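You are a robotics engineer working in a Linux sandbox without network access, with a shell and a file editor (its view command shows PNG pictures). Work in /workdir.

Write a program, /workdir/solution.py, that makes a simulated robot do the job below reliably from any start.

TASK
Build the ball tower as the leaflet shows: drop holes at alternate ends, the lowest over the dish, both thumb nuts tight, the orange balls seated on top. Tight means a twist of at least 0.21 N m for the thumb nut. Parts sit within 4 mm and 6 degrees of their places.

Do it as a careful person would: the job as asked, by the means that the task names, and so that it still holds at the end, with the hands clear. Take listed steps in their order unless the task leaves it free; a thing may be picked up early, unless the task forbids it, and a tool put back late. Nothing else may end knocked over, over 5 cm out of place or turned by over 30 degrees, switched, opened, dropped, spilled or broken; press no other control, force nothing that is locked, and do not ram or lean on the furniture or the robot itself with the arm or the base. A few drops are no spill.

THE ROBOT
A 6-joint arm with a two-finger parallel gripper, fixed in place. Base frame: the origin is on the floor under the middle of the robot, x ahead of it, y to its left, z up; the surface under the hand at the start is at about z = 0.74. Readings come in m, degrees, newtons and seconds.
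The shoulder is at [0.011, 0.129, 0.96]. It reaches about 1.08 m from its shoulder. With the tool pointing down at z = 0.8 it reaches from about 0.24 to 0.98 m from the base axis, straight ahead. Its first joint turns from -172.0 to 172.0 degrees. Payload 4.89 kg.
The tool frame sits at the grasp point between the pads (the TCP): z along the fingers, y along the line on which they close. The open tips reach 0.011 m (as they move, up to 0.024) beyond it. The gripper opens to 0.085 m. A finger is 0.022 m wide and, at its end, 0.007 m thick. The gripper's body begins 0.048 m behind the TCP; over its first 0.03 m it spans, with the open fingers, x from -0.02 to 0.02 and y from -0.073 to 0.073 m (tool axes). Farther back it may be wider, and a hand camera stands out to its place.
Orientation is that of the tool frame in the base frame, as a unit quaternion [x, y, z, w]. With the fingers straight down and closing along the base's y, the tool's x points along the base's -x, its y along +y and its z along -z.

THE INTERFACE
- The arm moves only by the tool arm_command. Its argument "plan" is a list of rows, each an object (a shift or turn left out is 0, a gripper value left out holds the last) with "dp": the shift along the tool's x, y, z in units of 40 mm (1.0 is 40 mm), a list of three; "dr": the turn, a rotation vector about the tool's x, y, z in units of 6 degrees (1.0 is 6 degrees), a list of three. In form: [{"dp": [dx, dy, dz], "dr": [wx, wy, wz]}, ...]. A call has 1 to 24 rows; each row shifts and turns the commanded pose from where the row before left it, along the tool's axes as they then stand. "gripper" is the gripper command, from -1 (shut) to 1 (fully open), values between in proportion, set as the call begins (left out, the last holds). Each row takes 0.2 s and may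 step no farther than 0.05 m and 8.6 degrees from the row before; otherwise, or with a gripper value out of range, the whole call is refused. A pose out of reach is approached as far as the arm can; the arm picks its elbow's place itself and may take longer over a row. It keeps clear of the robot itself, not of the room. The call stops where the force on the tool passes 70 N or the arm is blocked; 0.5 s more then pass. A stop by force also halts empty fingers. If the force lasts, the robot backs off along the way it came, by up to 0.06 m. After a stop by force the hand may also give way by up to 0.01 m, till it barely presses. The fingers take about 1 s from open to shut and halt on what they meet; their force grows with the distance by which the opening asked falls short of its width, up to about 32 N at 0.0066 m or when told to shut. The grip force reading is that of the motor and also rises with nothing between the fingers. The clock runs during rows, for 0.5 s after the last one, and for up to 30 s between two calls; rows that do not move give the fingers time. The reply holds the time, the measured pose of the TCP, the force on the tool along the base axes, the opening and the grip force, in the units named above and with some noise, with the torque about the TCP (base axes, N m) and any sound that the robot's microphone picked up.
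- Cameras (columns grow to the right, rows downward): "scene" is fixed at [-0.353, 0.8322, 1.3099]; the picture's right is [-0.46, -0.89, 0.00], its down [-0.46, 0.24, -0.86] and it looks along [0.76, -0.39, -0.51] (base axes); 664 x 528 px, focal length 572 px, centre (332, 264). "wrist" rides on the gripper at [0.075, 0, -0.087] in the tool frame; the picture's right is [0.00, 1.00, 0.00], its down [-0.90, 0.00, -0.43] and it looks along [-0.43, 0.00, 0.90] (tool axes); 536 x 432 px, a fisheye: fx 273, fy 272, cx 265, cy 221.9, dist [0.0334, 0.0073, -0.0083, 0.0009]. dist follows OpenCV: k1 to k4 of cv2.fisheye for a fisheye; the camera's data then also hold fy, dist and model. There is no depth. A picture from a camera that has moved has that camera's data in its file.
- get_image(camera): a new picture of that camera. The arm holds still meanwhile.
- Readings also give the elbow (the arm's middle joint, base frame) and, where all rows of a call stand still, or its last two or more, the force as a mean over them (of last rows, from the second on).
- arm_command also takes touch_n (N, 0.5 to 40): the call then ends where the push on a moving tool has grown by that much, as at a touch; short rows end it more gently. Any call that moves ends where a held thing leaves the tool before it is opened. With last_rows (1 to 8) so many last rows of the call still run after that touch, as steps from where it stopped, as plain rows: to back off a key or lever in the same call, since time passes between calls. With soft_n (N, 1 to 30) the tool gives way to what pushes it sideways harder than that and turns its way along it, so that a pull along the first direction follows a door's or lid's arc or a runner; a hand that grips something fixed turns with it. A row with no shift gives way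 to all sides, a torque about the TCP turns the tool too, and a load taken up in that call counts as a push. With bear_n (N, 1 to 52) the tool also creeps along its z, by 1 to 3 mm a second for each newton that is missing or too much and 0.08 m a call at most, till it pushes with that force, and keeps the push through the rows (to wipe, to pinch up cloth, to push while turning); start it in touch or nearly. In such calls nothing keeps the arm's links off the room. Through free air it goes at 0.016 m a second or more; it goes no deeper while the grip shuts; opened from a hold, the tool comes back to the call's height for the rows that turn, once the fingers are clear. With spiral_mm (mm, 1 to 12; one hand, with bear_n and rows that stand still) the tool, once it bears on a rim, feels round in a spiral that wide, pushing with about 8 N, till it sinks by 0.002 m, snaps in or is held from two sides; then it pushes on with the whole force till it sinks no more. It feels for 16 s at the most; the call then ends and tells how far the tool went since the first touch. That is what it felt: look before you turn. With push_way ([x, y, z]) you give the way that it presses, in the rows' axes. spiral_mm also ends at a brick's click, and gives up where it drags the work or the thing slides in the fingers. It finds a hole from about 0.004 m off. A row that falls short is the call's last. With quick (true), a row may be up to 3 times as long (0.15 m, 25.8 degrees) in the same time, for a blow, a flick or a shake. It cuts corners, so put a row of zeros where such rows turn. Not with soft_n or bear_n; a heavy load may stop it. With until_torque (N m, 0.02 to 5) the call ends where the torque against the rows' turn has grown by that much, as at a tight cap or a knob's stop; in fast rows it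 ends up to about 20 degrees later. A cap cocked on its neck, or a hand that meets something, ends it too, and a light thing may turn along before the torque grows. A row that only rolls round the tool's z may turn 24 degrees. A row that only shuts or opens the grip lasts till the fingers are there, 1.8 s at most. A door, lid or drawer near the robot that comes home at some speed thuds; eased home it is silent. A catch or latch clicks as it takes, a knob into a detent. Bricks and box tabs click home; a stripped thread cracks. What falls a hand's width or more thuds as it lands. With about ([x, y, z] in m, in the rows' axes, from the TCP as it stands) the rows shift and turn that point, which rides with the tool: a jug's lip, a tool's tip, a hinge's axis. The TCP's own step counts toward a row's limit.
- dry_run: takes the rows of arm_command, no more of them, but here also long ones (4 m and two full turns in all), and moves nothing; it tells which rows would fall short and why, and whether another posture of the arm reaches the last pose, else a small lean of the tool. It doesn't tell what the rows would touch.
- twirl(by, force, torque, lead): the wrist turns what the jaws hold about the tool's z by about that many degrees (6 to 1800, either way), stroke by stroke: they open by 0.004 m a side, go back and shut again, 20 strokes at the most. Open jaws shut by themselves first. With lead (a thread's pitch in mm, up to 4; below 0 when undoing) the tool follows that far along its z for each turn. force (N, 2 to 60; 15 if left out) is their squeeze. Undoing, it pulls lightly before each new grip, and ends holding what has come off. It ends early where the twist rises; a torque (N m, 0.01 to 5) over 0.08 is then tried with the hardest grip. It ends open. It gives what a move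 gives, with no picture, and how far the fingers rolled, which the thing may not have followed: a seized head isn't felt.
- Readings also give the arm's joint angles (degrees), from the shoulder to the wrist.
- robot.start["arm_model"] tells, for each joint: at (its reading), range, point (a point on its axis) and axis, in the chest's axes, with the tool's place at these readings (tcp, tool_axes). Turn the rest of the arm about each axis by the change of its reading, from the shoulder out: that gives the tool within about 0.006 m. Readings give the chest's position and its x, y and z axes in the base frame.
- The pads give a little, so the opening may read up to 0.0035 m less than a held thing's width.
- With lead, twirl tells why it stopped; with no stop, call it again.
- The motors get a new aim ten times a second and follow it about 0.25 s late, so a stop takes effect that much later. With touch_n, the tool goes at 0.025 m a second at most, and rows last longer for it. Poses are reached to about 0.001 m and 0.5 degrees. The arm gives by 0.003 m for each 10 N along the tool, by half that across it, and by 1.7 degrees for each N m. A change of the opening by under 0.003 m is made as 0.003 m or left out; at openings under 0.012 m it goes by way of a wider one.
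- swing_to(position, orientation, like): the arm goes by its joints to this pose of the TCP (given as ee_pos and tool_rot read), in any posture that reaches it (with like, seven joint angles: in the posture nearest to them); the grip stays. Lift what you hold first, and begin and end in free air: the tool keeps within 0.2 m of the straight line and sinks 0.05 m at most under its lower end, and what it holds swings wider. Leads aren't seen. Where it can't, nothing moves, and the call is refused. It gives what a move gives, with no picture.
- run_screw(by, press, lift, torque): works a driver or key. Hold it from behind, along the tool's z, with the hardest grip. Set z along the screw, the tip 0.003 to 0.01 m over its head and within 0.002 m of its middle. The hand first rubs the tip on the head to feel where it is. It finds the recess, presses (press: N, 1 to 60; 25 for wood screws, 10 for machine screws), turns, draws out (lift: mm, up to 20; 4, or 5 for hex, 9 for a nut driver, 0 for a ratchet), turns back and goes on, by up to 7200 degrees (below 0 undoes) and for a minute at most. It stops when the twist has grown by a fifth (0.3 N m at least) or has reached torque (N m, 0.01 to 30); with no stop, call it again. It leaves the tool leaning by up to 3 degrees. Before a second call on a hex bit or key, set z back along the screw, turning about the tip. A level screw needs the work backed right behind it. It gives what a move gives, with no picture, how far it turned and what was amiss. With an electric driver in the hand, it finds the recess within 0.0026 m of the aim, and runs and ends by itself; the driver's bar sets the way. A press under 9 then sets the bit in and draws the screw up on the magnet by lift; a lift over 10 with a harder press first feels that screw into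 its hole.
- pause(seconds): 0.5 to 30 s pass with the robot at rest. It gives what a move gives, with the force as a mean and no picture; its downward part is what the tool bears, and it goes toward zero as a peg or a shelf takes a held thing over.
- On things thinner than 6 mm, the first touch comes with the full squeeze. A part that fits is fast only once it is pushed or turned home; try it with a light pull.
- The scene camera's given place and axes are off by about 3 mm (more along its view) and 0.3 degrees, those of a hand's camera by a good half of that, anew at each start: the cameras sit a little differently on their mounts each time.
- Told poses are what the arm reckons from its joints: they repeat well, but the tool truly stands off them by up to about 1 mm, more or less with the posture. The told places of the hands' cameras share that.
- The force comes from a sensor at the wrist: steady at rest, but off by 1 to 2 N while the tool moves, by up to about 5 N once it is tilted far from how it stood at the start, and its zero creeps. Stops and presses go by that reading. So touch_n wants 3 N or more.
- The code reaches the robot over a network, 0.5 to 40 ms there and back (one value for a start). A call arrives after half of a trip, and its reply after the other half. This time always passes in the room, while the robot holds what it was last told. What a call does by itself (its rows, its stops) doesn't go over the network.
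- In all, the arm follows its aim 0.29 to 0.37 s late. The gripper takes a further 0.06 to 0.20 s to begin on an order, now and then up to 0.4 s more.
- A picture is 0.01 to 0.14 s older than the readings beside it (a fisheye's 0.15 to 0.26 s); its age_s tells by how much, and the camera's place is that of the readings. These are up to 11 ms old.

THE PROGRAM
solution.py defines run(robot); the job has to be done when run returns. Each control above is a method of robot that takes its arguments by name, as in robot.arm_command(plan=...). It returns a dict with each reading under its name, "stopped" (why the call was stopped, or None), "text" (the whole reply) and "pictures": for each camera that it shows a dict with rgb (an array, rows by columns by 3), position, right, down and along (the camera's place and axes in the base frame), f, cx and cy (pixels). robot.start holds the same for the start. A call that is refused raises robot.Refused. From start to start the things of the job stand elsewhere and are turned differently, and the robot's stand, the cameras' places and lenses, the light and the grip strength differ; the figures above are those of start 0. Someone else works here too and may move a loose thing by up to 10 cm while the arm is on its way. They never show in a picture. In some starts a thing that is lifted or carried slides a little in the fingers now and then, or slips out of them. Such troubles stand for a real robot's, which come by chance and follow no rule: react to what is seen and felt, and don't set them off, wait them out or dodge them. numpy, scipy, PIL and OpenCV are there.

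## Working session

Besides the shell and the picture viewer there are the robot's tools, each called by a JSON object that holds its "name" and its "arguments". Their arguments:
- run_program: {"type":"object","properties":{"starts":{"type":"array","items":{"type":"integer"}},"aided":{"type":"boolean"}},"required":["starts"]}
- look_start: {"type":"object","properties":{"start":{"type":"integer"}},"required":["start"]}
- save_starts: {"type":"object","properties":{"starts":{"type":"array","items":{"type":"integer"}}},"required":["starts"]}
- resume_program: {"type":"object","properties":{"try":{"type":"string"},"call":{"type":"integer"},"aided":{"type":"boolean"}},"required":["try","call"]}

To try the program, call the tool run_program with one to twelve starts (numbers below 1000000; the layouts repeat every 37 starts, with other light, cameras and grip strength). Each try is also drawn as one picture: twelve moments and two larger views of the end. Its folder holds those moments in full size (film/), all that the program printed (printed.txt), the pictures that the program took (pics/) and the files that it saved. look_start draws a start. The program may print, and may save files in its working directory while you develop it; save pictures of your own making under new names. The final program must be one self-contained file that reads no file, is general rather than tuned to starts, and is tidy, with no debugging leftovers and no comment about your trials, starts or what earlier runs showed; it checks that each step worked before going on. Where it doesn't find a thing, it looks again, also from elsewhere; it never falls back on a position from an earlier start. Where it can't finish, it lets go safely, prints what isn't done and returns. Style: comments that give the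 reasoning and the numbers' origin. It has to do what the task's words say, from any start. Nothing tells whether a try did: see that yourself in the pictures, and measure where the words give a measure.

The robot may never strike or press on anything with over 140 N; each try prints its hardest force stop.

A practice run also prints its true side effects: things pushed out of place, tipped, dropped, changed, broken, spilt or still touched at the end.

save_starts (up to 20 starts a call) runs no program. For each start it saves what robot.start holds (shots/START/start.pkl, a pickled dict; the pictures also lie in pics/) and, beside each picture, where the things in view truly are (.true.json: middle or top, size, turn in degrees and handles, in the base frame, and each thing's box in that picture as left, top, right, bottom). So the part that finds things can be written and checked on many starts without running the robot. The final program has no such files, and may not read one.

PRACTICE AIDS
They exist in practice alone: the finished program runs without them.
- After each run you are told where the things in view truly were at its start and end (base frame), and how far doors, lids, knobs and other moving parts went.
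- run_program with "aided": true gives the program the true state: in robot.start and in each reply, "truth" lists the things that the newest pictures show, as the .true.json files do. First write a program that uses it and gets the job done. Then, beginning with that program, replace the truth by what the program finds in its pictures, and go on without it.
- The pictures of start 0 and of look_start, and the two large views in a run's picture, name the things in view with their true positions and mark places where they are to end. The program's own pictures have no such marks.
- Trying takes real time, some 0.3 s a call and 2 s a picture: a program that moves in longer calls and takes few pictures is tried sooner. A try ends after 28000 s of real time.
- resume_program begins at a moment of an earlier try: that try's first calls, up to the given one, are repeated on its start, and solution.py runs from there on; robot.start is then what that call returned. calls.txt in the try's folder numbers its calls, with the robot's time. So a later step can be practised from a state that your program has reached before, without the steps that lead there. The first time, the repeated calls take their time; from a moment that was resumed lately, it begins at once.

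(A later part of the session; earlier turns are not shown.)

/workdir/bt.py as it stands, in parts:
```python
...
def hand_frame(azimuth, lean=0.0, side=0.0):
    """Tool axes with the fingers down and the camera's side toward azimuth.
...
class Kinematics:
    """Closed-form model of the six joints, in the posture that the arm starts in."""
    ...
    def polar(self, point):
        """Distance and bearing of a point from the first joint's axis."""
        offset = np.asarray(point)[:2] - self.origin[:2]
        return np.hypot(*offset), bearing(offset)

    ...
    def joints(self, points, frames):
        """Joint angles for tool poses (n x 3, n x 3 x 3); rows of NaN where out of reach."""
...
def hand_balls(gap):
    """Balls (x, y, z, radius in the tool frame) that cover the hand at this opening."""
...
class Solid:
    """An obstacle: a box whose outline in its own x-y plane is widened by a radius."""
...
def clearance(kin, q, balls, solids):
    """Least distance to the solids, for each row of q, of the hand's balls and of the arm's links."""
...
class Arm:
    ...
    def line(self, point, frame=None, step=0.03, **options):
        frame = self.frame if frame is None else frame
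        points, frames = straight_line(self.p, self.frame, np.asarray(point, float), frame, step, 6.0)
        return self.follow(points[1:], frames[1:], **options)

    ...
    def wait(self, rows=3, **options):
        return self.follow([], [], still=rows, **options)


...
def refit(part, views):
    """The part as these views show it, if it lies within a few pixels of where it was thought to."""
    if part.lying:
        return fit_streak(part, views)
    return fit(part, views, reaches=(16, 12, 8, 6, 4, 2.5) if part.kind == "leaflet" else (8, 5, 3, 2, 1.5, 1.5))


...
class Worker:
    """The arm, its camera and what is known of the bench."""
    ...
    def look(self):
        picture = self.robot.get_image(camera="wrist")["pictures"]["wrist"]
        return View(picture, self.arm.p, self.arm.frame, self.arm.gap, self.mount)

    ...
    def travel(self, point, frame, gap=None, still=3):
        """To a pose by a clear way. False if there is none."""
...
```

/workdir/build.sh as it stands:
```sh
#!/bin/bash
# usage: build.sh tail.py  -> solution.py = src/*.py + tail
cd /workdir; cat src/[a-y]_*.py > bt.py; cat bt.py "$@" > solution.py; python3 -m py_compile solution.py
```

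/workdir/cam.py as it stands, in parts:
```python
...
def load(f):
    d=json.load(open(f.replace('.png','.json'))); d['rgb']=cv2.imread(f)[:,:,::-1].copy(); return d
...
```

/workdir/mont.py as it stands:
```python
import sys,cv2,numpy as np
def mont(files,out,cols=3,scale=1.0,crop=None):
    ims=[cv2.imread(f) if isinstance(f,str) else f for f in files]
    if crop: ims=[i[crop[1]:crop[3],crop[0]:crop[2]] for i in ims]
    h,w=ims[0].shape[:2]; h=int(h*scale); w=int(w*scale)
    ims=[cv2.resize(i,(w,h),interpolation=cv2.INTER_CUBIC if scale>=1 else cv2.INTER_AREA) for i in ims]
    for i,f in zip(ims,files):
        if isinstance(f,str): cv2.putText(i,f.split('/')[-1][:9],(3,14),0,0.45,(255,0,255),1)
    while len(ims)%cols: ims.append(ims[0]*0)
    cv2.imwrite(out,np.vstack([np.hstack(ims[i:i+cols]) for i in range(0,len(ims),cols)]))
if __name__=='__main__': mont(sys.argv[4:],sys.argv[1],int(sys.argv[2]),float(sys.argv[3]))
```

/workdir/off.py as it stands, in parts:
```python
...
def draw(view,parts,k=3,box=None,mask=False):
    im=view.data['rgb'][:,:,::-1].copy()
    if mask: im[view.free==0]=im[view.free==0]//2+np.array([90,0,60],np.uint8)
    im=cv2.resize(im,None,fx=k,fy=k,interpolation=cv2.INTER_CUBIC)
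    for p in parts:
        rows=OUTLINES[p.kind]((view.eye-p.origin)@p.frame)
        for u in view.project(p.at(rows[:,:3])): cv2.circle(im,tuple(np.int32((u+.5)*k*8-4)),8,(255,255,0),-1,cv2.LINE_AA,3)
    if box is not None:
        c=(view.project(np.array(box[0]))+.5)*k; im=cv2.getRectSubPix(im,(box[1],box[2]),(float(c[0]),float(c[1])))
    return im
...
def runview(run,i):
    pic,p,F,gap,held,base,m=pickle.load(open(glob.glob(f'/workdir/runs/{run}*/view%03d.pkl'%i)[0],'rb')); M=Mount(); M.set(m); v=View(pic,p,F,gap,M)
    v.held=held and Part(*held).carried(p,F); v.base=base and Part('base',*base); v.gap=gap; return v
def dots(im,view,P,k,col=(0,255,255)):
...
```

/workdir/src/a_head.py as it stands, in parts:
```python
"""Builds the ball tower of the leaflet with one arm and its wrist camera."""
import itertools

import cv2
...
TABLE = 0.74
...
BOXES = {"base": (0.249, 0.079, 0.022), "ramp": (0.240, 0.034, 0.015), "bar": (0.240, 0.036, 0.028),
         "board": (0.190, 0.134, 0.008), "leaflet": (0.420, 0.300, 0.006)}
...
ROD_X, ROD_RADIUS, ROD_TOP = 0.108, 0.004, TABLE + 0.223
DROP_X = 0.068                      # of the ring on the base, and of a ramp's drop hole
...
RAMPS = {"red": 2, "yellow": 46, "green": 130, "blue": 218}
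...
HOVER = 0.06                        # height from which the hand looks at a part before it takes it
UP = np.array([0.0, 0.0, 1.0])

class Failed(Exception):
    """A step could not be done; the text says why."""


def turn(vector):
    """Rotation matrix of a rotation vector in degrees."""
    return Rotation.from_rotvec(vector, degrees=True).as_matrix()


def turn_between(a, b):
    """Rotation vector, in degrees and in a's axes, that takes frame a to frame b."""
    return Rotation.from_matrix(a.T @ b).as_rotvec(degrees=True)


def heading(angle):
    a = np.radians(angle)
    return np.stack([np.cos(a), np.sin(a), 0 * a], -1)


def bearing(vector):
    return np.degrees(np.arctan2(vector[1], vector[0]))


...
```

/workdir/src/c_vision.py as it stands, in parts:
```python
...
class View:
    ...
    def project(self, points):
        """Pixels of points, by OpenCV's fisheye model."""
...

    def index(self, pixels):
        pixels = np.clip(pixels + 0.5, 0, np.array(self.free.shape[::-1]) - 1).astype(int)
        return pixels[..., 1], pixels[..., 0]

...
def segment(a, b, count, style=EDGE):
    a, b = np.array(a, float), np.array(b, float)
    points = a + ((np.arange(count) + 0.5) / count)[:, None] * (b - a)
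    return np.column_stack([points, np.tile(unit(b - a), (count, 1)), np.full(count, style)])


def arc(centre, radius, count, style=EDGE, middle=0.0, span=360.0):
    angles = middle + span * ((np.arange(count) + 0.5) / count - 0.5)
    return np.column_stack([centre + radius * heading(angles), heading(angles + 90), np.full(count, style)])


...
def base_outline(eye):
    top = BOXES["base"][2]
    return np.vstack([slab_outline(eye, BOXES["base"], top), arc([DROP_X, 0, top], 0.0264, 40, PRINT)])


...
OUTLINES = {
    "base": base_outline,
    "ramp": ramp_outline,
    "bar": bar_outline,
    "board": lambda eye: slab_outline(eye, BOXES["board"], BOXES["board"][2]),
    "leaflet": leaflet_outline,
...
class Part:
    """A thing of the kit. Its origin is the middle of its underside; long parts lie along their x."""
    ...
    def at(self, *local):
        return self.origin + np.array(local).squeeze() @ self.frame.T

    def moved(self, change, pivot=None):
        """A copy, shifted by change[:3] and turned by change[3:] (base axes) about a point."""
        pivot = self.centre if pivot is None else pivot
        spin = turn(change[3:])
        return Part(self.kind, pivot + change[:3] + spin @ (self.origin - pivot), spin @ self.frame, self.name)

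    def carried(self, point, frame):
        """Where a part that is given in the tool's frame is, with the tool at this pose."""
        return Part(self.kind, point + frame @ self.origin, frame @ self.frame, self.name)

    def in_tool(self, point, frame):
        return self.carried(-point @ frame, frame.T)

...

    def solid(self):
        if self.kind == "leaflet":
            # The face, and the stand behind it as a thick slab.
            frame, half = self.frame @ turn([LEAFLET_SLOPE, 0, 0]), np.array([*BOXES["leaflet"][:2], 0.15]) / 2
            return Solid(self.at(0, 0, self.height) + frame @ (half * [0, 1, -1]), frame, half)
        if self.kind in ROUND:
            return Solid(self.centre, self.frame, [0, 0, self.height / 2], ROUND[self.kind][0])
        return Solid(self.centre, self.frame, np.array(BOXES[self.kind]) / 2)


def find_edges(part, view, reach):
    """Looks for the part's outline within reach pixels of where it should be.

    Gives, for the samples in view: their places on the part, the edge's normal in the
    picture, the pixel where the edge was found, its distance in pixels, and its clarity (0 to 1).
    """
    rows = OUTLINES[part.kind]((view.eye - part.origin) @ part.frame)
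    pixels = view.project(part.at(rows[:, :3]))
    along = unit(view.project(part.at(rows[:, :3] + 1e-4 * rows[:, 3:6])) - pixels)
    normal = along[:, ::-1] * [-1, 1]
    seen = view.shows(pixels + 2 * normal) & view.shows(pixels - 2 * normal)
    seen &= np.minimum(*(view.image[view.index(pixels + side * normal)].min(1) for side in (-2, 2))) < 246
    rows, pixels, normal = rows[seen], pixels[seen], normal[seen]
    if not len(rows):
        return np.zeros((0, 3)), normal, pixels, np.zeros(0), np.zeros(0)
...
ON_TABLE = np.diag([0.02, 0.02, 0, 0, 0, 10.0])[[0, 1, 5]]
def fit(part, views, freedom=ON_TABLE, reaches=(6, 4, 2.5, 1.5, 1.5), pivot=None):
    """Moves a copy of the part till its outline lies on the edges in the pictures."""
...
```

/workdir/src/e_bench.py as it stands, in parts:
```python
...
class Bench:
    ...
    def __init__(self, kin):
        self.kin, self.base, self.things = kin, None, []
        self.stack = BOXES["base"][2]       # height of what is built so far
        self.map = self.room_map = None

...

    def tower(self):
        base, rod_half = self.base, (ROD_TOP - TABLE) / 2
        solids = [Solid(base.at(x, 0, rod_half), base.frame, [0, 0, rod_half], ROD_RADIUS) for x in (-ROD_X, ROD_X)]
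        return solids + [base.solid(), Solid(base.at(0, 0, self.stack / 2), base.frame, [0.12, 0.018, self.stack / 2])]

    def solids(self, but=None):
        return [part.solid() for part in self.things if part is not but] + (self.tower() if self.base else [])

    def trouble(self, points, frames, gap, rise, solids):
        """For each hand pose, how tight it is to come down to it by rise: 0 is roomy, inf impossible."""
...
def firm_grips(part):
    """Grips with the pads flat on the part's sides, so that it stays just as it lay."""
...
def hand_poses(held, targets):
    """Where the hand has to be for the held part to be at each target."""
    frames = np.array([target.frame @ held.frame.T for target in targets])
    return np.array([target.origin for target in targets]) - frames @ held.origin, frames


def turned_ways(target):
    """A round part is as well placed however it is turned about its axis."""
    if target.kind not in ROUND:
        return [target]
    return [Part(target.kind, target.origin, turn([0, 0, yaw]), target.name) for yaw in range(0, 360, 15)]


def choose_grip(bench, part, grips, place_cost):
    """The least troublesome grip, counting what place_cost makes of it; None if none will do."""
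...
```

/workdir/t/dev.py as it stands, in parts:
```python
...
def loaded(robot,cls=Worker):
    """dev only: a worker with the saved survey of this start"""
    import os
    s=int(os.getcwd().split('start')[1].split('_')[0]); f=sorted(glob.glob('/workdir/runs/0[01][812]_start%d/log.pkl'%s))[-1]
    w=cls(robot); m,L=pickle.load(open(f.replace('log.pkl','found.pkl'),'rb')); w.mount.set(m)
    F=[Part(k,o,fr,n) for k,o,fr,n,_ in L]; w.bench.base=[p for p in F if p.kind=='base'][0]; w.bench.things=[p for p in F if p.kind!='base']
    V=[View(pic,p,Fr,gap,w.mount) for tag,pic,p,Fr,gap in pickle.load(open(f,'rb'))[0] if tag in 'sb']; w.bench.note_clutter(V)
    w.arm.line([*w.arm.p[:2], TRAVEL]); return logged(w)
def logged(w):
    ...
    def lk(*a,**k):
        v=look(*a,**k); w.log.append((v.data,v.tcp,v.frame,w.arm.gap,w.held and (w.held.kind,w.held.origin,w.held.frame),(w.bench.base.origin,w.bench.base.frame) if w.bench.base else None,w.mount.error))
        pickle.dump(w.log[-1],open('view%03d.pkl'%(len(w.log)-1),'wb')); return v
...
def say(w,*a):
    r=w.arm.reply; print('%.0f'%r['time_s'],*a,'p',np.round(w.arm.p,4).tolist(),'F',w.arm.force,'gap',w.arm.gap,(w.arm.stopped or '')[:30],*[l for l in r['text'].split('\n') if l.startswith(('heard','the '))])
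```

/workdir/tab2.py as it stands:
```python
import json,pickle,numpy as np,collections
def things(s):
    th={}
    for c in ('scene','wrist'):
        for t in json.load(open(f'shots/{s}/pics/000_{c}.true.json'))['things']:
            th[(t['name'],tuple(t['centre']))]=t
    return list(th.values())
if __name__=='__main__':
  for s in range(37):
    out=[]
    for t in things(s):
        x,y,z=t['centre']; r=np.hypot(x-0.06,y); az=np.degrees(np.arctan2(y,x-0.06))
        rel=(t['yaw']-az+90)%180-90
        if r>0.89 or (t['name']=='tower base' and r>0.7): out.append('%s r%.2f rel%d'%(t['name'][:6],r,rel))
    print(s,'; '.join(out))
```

```bash
cd /workdir
python3 - <<'E'
p='src/a_head.py'; s=open(p).read()
s=s.replace("import itertools\n","import copy\nimport itertools\n")
s=s.replace('''class Failed(Exception):
    """A step could not be done; the text says why."""
''','''class Failed(Exception):
    """The job cannot go on; the text says why."""


class Mishap(Failed):
    """Something went wrong that a fresh look and another go may mend."""
''')
open(p,'w').write(s)
p='src/c_vision.py'; s=open(p).read()
s=s.replace('''        return Part(self.kind, pivot + change[:3] + spin @ (self.origin - pivot), spin @ self.frame, self.name)
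''','''        return self.carried(pivot + change[:3] - spin @ pivot, spin)
''')
s=s.replace('''        return Part(self.kind, point + frame @ self.origin, frame @ self.frame, self.name)
''','''        twin = copy.copy(self)
        twin.origin, twin.frame = point + frame @ self.origin, frame @ self.frame
        return twin
''')
s=s.replace('''    def solid(self):
        if self.kind == "leaflet":''','''    def outline(self, eye):
        return OUTLINES[self.kind](eye)

    def solid(self):
        if self.kind == "leaflet":''')
s=s.replace('''def find_edges(part, view, reach):''','''class Tower(Part):
    """The base with its two rods, and the height of what is built on it so far."""

    def __init__(self, base):
        super().__init__("base", base.origin, base.frame)
        self.stack, self.rods_only = self.height, False

    def outline(self, eye):
        top = ROD_TOP - TABLE
        rows = [] if self.rods_only else [base_outline(eye)]
        for foot in np.array([[-ROD_X, 0, 0], [ROD_X, 0, 0]]):
            rows.append(arc(foot + top * UP, 0.0035, 16))
            for side in heading(bearing(eye - foot) + np.array([88, -88])):
                rows.append(segment(foot + 0.0036 * side + top * UP, foot + 0.0036 * side + (top - 0.016) * UP, 5))
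                rows.append(segment(foot + 0.004 * side + (top - 0.022) * UP, foot + 0.004 * side + (top - 0.07) * UP, 8))
        rows = np.vstack(rows)
        # Leave out what the stack hides, with room for a spacer or nut on top of it.
        sights = rows[:, None, :3] + np.linspace(0, 1, 60)[:, None] * (eye - rows[:, None, :3])
        hidden = np.any(np.all(np.abs(sights) < [0.122, 0.019, self.stack], -1), 1)
        return rows[~hidden | (self.stack <= self.height)]

    def solids(self):
        half = (ROD_TOP - TABLE) / 2
        rods = [Solid(self.at(x, 0, half), self.frame, [0, 0, half], ROD_RADIUS) for x in (-ROD_X, ROD_X)]
        return rods + [self.solid(), Solid(self.at(0, 0, self.stack / 2), self.frame, [0.12, 0.018, self.stack / 2])]


def find_edges(part, view, reach):''')
s=s.replace("rows = OUTLINES[part.kind]((view.eye - part.origin) @ part.frame)","rows = part.outline((view.eye - part.origin) @ part.frame)")
s=s.replace('''    def index(self, pixels):
        pixels = np.clip''','''    def without(self, part):
        """This view with a part in the foreground masked out."""
        solid, twin = part.solid(), copy.copy(self)
        half = solid.half + [solid.radius + 0.001, solid.radius + 0.001, 0.001]
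        if solid.radius:
            rim = np.vstack([arc(z * UP, half[0], 16)[:, :3] for z in (-half[2], half[2])])
        else:
            rim = np.array(list(itertools.product(np.linspace(-1, 1, 9), (-1, 1), (-1, 1)))) * half
        twin.free = self.free.copy()
        cv2.fillConvexPoly(twin.free, cv2.convexHull(np.int32(self.project(solid.centre + rim @ solid.frame.T) + 0.5)), 0)
        return twin

    def index(self, pixels):
        pixels = np.clip''')
open(p,'w').write(s)
p='src/e_bench.py'; s=open(p).read()
a=s.index("    def tower(self):"); b=s.index("    def solids(self, but=None):"); s=s[:a]+s[b:]
s=s.replace("(self.tower() if self.base else [])","(self.base.solids() if self.base else [])").replace('''        self.stack = BOXES["base"][2]       # height of what is built so far\n''','')
open(p,'w').write(s)
p='off.py'; s=open(p).read(); s=s.replace("rows=OUTLINES[p.kind]((view.eye-p.origin)@p.frame)\n        for u","rows=p.outline((view.eye-p.origin)@p.frame)\n        for u").replace("v.base=base and Part('base',*base);","v.base=base and Tower(Part('base',*base[:2]))\n    if base and len(base)>2: v.base.stack=base[2]\n   "); open(p,'w').write(s)
p='t/dev.py'; s=open(p).read(); s=s.replace("w.bench.base=[p for p in F if p.kind=='base'][0]","w.bench.base=Tower([p for p in F if p.kind=='base'][0])").replace("(w.bench.base.origin,w.bench.base.frame)","(w.bench.base.origin,w.bench.base.frame,getattr(w.bench.base,'stack',.022))"); open(p,'w').write(s)
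E
cat > t/e2.py <<'E'

def in_hand_freedom(frame):
    scales=np.diag([.004,.001,.001,1.0,2.0,0.5]); return np.hstack([scales[:,:3]@frame.T,scales[:,3:]@frame.T])
def run(robot):
    w=loaded(robot); arm,b=w.arm,w.bench
    def take(name,tgt,rise):
        part=min([p for p in b.things if p.name==name and not p.lying],key=lambda p:w.kin.polar(p.origin)[0])
        def pc(held,opening):
            P,Fr=hand_poses(held,turned_ways(tgt)); return b.trouble(P,Fr,opening,rise,b.solids()).min()
        g=choose_grip(b,part,firm_grips(part),pc)
        w.travel(g.point+HOVER*UP,g.frame,gap=g.opening); seen=refit(part,[w.look()])
        P,F=hand_poses(g.held,[seen]); arm.line(P[0],F[0],step=.01,touch_n=5); s=arm.stopped
        arm.wait(4,gap=0 if part.kind in('spacer','ramp','bar','nut') else g.width-.003); w.held=seen.in_tool(arm.p,arm.frame); b.things.remove(part)
        arm.line(arm.p+.05*UP,still=3); v=w.look(); h=fit(w.held.carried(arm.p,arm.frame),[v],in_hand_freedom(arm.frame),pivot=arm.p).in_tool(arm.p,arm.frame)
        print(name,'m%.2f'%seen.match,s,arm.gap,(h.origin-w.held.origin)*1000,turn_between(w.held.frame,h.frame),'m%.2f'%h.match)
        T=turned_ways(tgt); P,Fr=hand_poses(w.held,T); i=np.argmin(b.trouble(P,Fr,g.opening,rise,b.solids()))
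        return g,T[i]
    def over(T,up,side=0):
        P,F=hand_poses(w.held,[T]); return P[0]+up*UP+side*F[0][:,1],F[0]
    def sight(T,up,side=0):
        local=T.in_tool(b.base.origin,b.base.frame)
        assert w.travel(*over(T,up,side)); v=w.look(); old=w.held
        h=fit(w.held.carried(arm.p,arm.frame),[v],in_hand_freedom(arm.frame),pivot=arm.p); w.held=h.in_tool(arm.p,arm.frame); v=v.without(h)
        t=fit(b.base,[v]); t.rods_only=True; t2=fit(t,[v],ON_TABLE*[[.05],[.05],[.02]],(2.5,1.5,1.5)); t2.rods_only=False
        print('  held',(w.held.origin-old.origin)*1000,turn_between(old.frame,w.held.frame),'m%.2f'%h.match,'base',((t.origin-b.base.origin)*1000)[:2],'%.2f m%.2f'%(t.yaw-b.base.yaw,t.match),'rods',((t2.origin-t.origin)*1000)[:2],'%.2f m%.2f'%(t2.yaw-t.yaw,t2.match))
        b.base=t2; return local.carried(t2.origin,t2.frame)
    def tgt(kind,x,z,yaw=0): return Part(kind,b.base.at(x,0,z),b.base.frame@turn([0,0,yaw]))
    def release(g,rise):
        arm.wait(4,gap=g.opening); say(w,'  open'); w.held=None; arm.line(arm.p+rise*UP,still=3); w.look()
    g,T=take('dish',tgt('dish',DROP_X,.022),.21); T=sight(T,.22); arm.line(*over(T,.006)); arm.line(*over(T,-.003),step=.003,touch_n=4); say(w,'  down',(arm.p-over(T,0)[0])*1000); release(g,.21)
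    for i,name in enumerate(RAMPS):
        for x in (-ROD_X,ROD_X):
            g,T=take('spacer',tgt('spacer',x,.223-.065),.09); T=sight(T,.095); arm.line(*over(T,.069),still=2); e=arm.p-over(T,0)[0]
            arm.line(*over(T,0),step=.004,touch_n=7); say(w,'  down',e[:2]*1000,(arm.p-over(T,0)[0])*1000)
            if arm.stopped: return
            release(g,.08)
        z=.046+.039*i; b.base.stack=z; up=.223-z
        g,T=take(name,tgt('ramp',0,z,180*(i%2)),up+.01); T=sight(T,up+.025,.03); arm.line(*over(T,up+.004),still=2); e=arm.p-over(T,0)[0]
        arm.line(*over(T,-.003),step=.004,touch_n=6); say(w,'  down',e[:2]*1000,(arm.p-over(T,0)[0])*1000); w.look()
        if arm.p[2]-over(T,0)[0][2]>.005: return
        b.base.stack=z+.015; release(g,up+.02)
E
./build.sh t/dev.py t/e2.py
```

```text
(no output)
```

{"name": "run_program", "arguments": {"starts": [39], "aided": true}}

```text
start 39: the program ran to its end; ended at 88 s after 46 calls; force stops 1, the hardest at 180 N; side effects: tower base is still touched; picture: runs/016_start39/film.png
truly, at the start (base frame, m): tower base middle [0.369, 0.372, 0.851], turned -123.0 degrees; catch dish middle [0.307, 0.831, 0.748], turned 79.0 degrees; metal spacer middle [0.224, 0.467, 0.752], turned -144.0 degrees; metal spacer middle [0.521, 0.509, 0.752], turned -179.0 degrees; red tower ramp middle [0.716, 0.264, 0.747], turned -47.0 degrees; metal spacer middle [0.468, 0.645, 0.752], turned -132.0 degrees; metal spacer middle [0.592, 0.44, 0.752], turned 78.0 degrees; yellow tower ramp middle [0.793, 0.445, 0.747], turned 133.0 degrees; metal spacer middle [0.285, 0.616, 0.76], turned 119.0 degrees; metal spacer middle [0.158, 0.699, 0.752], turned -131.0 degrees; green tower ramp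 middle [0.578, 0.279, 0.747], turned 141.0 degrees; metal spacer middle [0.353, 0.493, 0.752], turned 37.0 degrees; metal spacer middle [0.119, 0.8, 0.752], turned 25.0 degrees; blue tower ramp middle [0.751, 0.368, 0.747], turned 132.0 degrees; top bar middle [0.678, 0.568, 0.754], turned 38.0 degrees; orange ball middle [0.245, 0.523, 0.749], turned -13.0 degrees
truly, at the end (base frame, m): tower base middle [0.369, 0.372, 0.851], turned -123.0 degrees; catch dish middle [0.332, 0.316, 0.769], turned -91.0 degrees; metal spacer middle [0.429, 0.462, 0.773], turned -164.0 degrees; metal spacer middle [0.521, 0.509, 0.752], turned -179.0 degrees; red tower ramp middle [0.716, 0.264, 0.747], turned -47.0 degrees; metal spacer middle [0.468, 0.645, 0.752], turned -132.0 degrees; metal spacer middle [0.592, 0.44, 0.752], turned 78.0 degrees; yellow tower ramp middle [0.793, 0.445, 0.747], turned 133.0 degrees; metal spacer middle [0.285, 0.616, 0.76], turned 119.0 degrees; metal spacer middle [0.158, 0.699, 0.752], turned -131.0 degrees; green tower ramp middle [0.578, 0.279, 0.747], turned 141.0 degrees; metal spacer middle [0.347, 0.56, 0.752], turned 31.0 degrees; metal spacer middle [0.119, 0.8, 0.752], turned 25.0 degrees; blue tower ramp middle [0.751, 0.368, 0.747], turned 132.0 degrees; top bar middle [0.678, 0.568, 0.754], turned 38.0 degrees; orange ball middle [0.245, 0.523, 0.749], turned -13.0 degrees
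dish m0.55 None 0.0468 [0.19 1.06 0.53] [-0.56  0.71  0.03] m0.75
  held [ 0.28 -0.51  0.49] [-0.99  0.15 -0.03] m0.69 base [ 0.01 -0.22] -0.04 m0.90 rods [0. 0.] 0.00 m0.00
32   down [ 0.98 -0.28 86.92] p [0.3325, 0.3183, 0.8746] F [-0.1  0.8  0.7] gap 0.0468 stopped in row 2: the force on
34   open p [0.3326, 0.3183, 0.8746] F [-0.18  0.5   0.05] gap 0.0636 
spacer m0.64 None 0.0164 [-0.5   1.46  0.23] [ 0.61  0.06 -0.08] m0.50
  held [-0.08  1.44  0.08] [ 0.73 -0.02 -0.08] m0.46 base [0.14 0.15] -0.02 m0.77 rods [-0.26 -0.34] 0.00 m0.61
63   down [ 0.3  -0.17] [0.1  0.83 0.64] p [0.4313, 0.466, 0.937] F [0.3 0.  0. ] gap 0.0164 
65   open p [0.4313, 0.466, 0.9371] F [0.55 0.23 0.05] gap 0.034  heard: thud
spacer m0.58 None 0.0 [ 0. -0.  0.] [ 0.  0. -0.] m0.00
  held [2.29 0.45 0.06] [-0.09  0.36  0.  ] m0.09 base [-0.17  0.46] 0.04 m0.75 rods [0.06 0.06] 0.00 m0.66
88   down [-0.52 -0.57] [-0.52 -0.57 53.61] p [0.3103, 0.2828, 0.987] F [-0.2  0.4  0.6] gap 0.0 stopped in row 7: the force on
```

```bash
cd /workdir && python3 - <<'E'
from off import *
ims=[]
for i in (0,1,2,3,4,6,7,8):
    v=runview('016',i); im=draw(v,[v.held] if v.held else [],k=1); ims.append(im[:,60:476])
mont(ims,'v/a.png',4,.85)
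v=runview('016',2); kin=Kinematics(pickle.load(open('shots/2/start.pkl','rb'))); B=hand_balls(.064)
print(v.tcp,v.frame, v.base.at(ROD_X,0,.223))
for z in (.86,.83,.80,.788):
    q=kin.joints([*v.tcp[:2],z],v.frame); print(z,clearance(kin,q,B,v.base.solids()[:2]), (v.base.at(ROD_X,0,.223)-[*v.tcp[:2],z])@v.frame*1000)
E
head -30 runs/016_start39/calls.txt | tr '\n' ';'
```

```text
[0.33 0.32 1.01] [[ 0.26  0.97 -0.03]
 [ 0.96 -0.26 -0.1 ]
 [-0.11  0.   -0.99]] [0.31 0.28 0.96]
0.86 (array([0.01]), array([0.1])) [-51.21 -12.19 -98.11]
0.83 (array([0.01]), array([0.07])) [ -54.41  -12.15 -127.94]
0.8 (array([0.01]), array([0.04])) [ -57.61  -12.11 -157.77]
0.788 (array([0.01]), array([0.03])) [ -58.89  -12.1  -169.7 ]
1 2.8 s arm_command;2 6.1 s arm_command;3 8.8 s arm_command;4 8.8 s get_image;5 11.9 s arm_command;6 18.1 s arm_command;7 19.8 s arm_command;8 19.8 s get_image;9 22.0 s arm_command;10 27.4 s arm_command;11 29.3 s arm_command;12 29.4 s get_image;13 31.3 s arm_command;14 32.3 s arm_command;15 34.1 s arm_command;16 36.8 s arm_command;17 36.8 s get_image;18 42.5 s arm_command;19 45.1 s arm_command;20 45.2 s get_image;21 48.3 s arm_command;22 50.3 s arm_command;23 52.0 s arm_command;24 52.0 s get_image;25 54.2 s arm_command;26 56.0 s arm_command;27 57.7 s arm_command;28 57.7 s get_image;29 59.1 s arm_command;30 63.3 s arm_command;
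```

View /workdir/v/a.png

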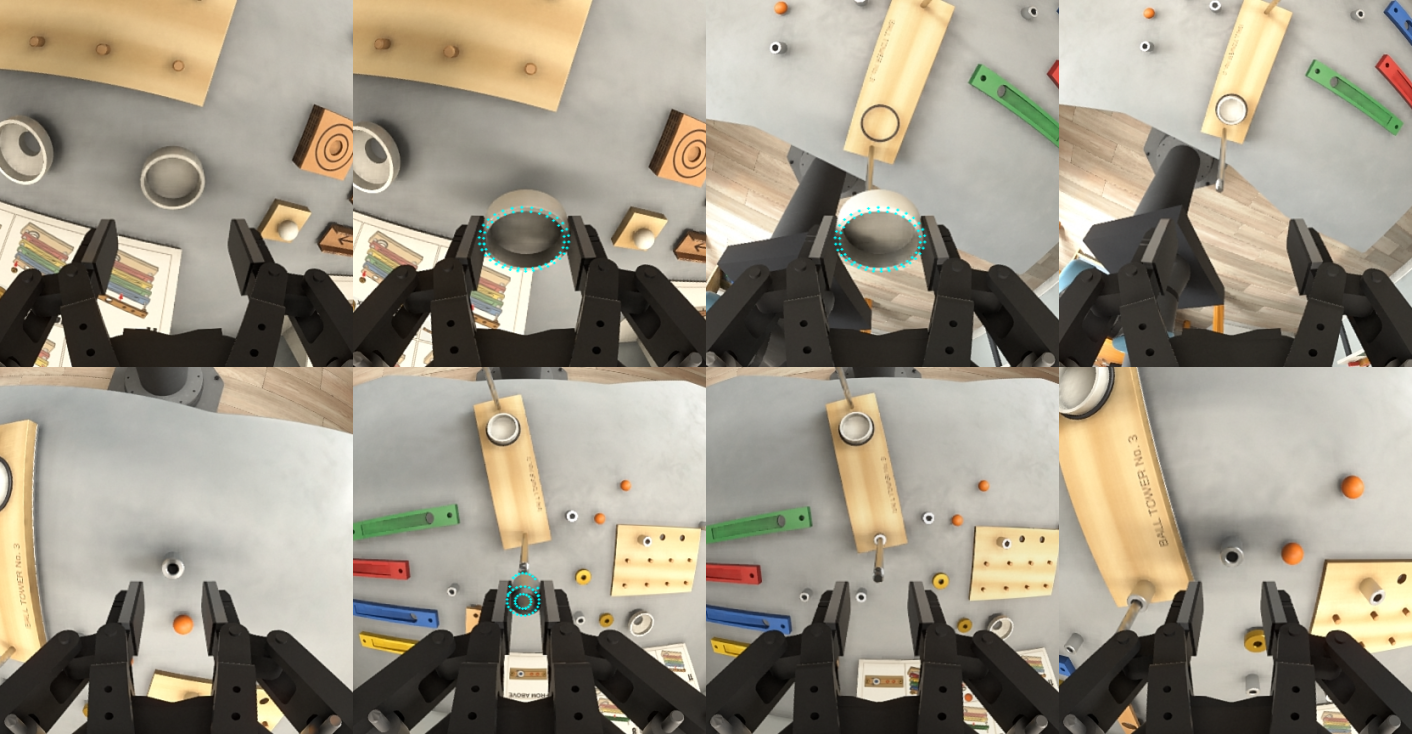

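```bash
cd /workdir && ls runs/016_start39/film; python3 - <<'E'
from off import *
import glob
f=sorted(glob.glob('runs/016_start39/film/*'))
ims=[cv2.imread(x) for x in f[3:6]]; print(ims[0].shape)
mont(ims,'v/a.png',3,.8)
E
```

```text
00_0s.png
01_6s.png
02_18s.png
03_27s.png
04_34s.png
05_42s.png
06_54s.png
07_63s.png
08_69s.png
09_75s.png
10_86s.png
11_88s.png
(400, 640, 3)
```

View /workdir/v/a.png

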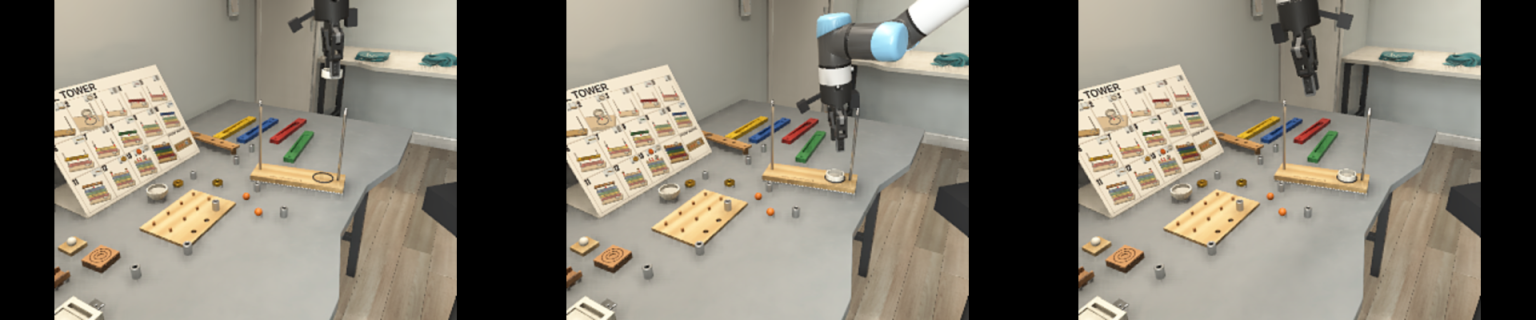

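```bash
cd /workdir
cat > t/e3.py <<'E'

def run(robot):
    import pickle
    w=Worker(robot); arm=w.arm; sc=robot.start['pictures']['scene']; out=[]
    P=sc['position']+.46*sc['along']; P[2]=1.07
    for a in (90,180,270,0):
        F=hand_frame(bearing(sc['along'])+a)
        ok=w.travel(P,F,gap=.03); out.append((robot.get_image(camera='scene')['pictures']['scene'],arm.p,arm.frame,arm.q)); print(ok,end=' ')
    pickle.dump(out,open('hand.pkl','wb'))
E
./build.sh t/e3.py
```

```text
(no output)
```

{"name": "run_program", "arguments": {"starts": [0], "aided": true}}

```text
start 0: the program ran to its end; ended at 27 s after 10 calls; force stops 0; side effects: none; picture: runs/017_start0/film.png
truly, at the start (base frame, m): tower base middle [0.527, 0.424, 0.851], turned -46.0 degrees; catch dish middle [0.351, 0.789, 0.748], turned 38.0 degrees; metal spacer middle [0.359, 0.61, 0.748], turned 124.0 degrees; metal spacer middle [0.269, 0.573, 0.76], turned -137.0 degrees; red tower ramp middle [0.54, 0.079, 0.747], turned -59.0 degrees; metal spacer middle [0.362, 0.368, 0.752], turned -95.0 degrees; metal spacer middle [0.614, 0.477, 0.752], turned -74.0 degrees; yellow tower ramp middle [0.788, 0.355, 0.747], turned -44.0 degrees; metal spacer middle [0.471, 0.599, 0.752], turned 177.0 degrees; metal spacer middle [0.259, 0.52, 0.76], turned 31.0 degrees; green tower ramp middle [0.682, 0.116, 0.747], turned 133.0 degrees; metal spacer middle [0.587, 0.535, 0.752], turned -3.0 degrees; metal spacer middle [0.448, 0.323, 0.752], turned 173.0 degrees; blue tower ramp middle [0.724, 0.226, 0.747], turned 129.0 degrees; top bar middle [0.837, 0.509, 0.754], turned -178.0 degrees; orange ball middle [0.16, 0.778, 0.749], turned 72.0 degrees
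truly, at the end (base frame, m): tower base middle [0.527, 0.424, 0.851], turned -46.0 degrees; catch dish middle [0.351, 0.789, 0.748], turned 38.0 degrees; metal spacer middle [0.359, 0.61, 0.748], turned 124.0 degrees; metal spacer middle [0.269, 0.573, 0.76], turned -137.0 degrees; red tower ramp middle [0.54, 0.079, 0.747], turned -59.0 degrees; metal spacer middle [0.362, 0.368, 0.752], turned -95.0 degrees; metal spacer middle [0.614, 0.477, 0.752], turned -74.0 degrees; yellow tower ramp middle [0.788, 0.355, 0.747], turned -44.0 degrees; metal spacer middle [0.471, 0.599, 0.752], turned 177.0 degrees; metal spacer middle [0.259, 0.52, 0.76], turned 31.0 degrees; metal spacer middle [0.587, 0.535, 0.752], turned -3.0 degrees; metal spacer middle [0.448, 0.323, 0.752], turned 173.0 degrees; blue tower ramp middle [0.724, 0.226, 0.747], turned 129.0 degrees; top bar middle [0.837, 0.509, 0.754], turned -178.0 degrees; orange ball middle [0.16, 0.778, 0.749], turned 72.0 degrees; orange ball middle [0.22, 0.589, 0.755], turned 120.0 degrees
True True True True
```

```bash
cd /workdir && cat > /tmp/h.py <<'E'
import sys; sys.path.insert(0,'/workdir')
from off import *
ims=[]; kin=Kinematics(pickle.load(open('shots/0/start.pkl','rb')))
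for n,(pic,p,F,q) in enumerate(pickle.load(open('runs/017_start0/hand.pkl','rb'))):
    if n==2: continue
    A=np.column_stack([pic['right'],pic['down'],pic['along']]); ax=0 if n%2==0 else 1
    k=2.4; U,Z=np.meshgrid(np.arange(-125,125,1/k),np.arange(-310,30,1/k)); P=p+(U[...,None]*F[:,ax]+Z[...,None]*F[:,2])/1000
    L=(P-pic['position'])@A; px=np.float32(L[...,:2]/L[...,2:]*pic['f']+[pic['cx'],pic['cy']])
    im=cv2.remap(pic['rgb'][:,:,::-1].copy(),px,None,cv2.INTER_CUBIC); im=np.uint8(255*(im/255.)**.55)
    for u in range(-100,101,50): cv2.line(im,(int((u+125)*k),0),(int((u+125)*k),im.shape[0]),(0,200,0),1); cv2.putText(im,'xy'[ax]+str(u),(int((u+125)*k),12),0,.4,(0,0,255))
    for z in range(-300,1,50): cv2.line(im,(0,int((z+310)*k)),(im.shape[1],int((z+310)*k)),(0,200,0),1); cv2.putText(im,str(z),(0,int((z+310)*k)),0,.4,(0,0,255))
    for b in hand_balls(.03)*1000: cv2.circle(im,(int((b[ax]+125)*k),int((b[2]+310)*k)),int(b[3]*k),(255,255,0),1)
    ims.append(im)
mont(ims,'v/a.png',3,1)
E
python3 /tmp/h.py
```

```text
(no output)
```

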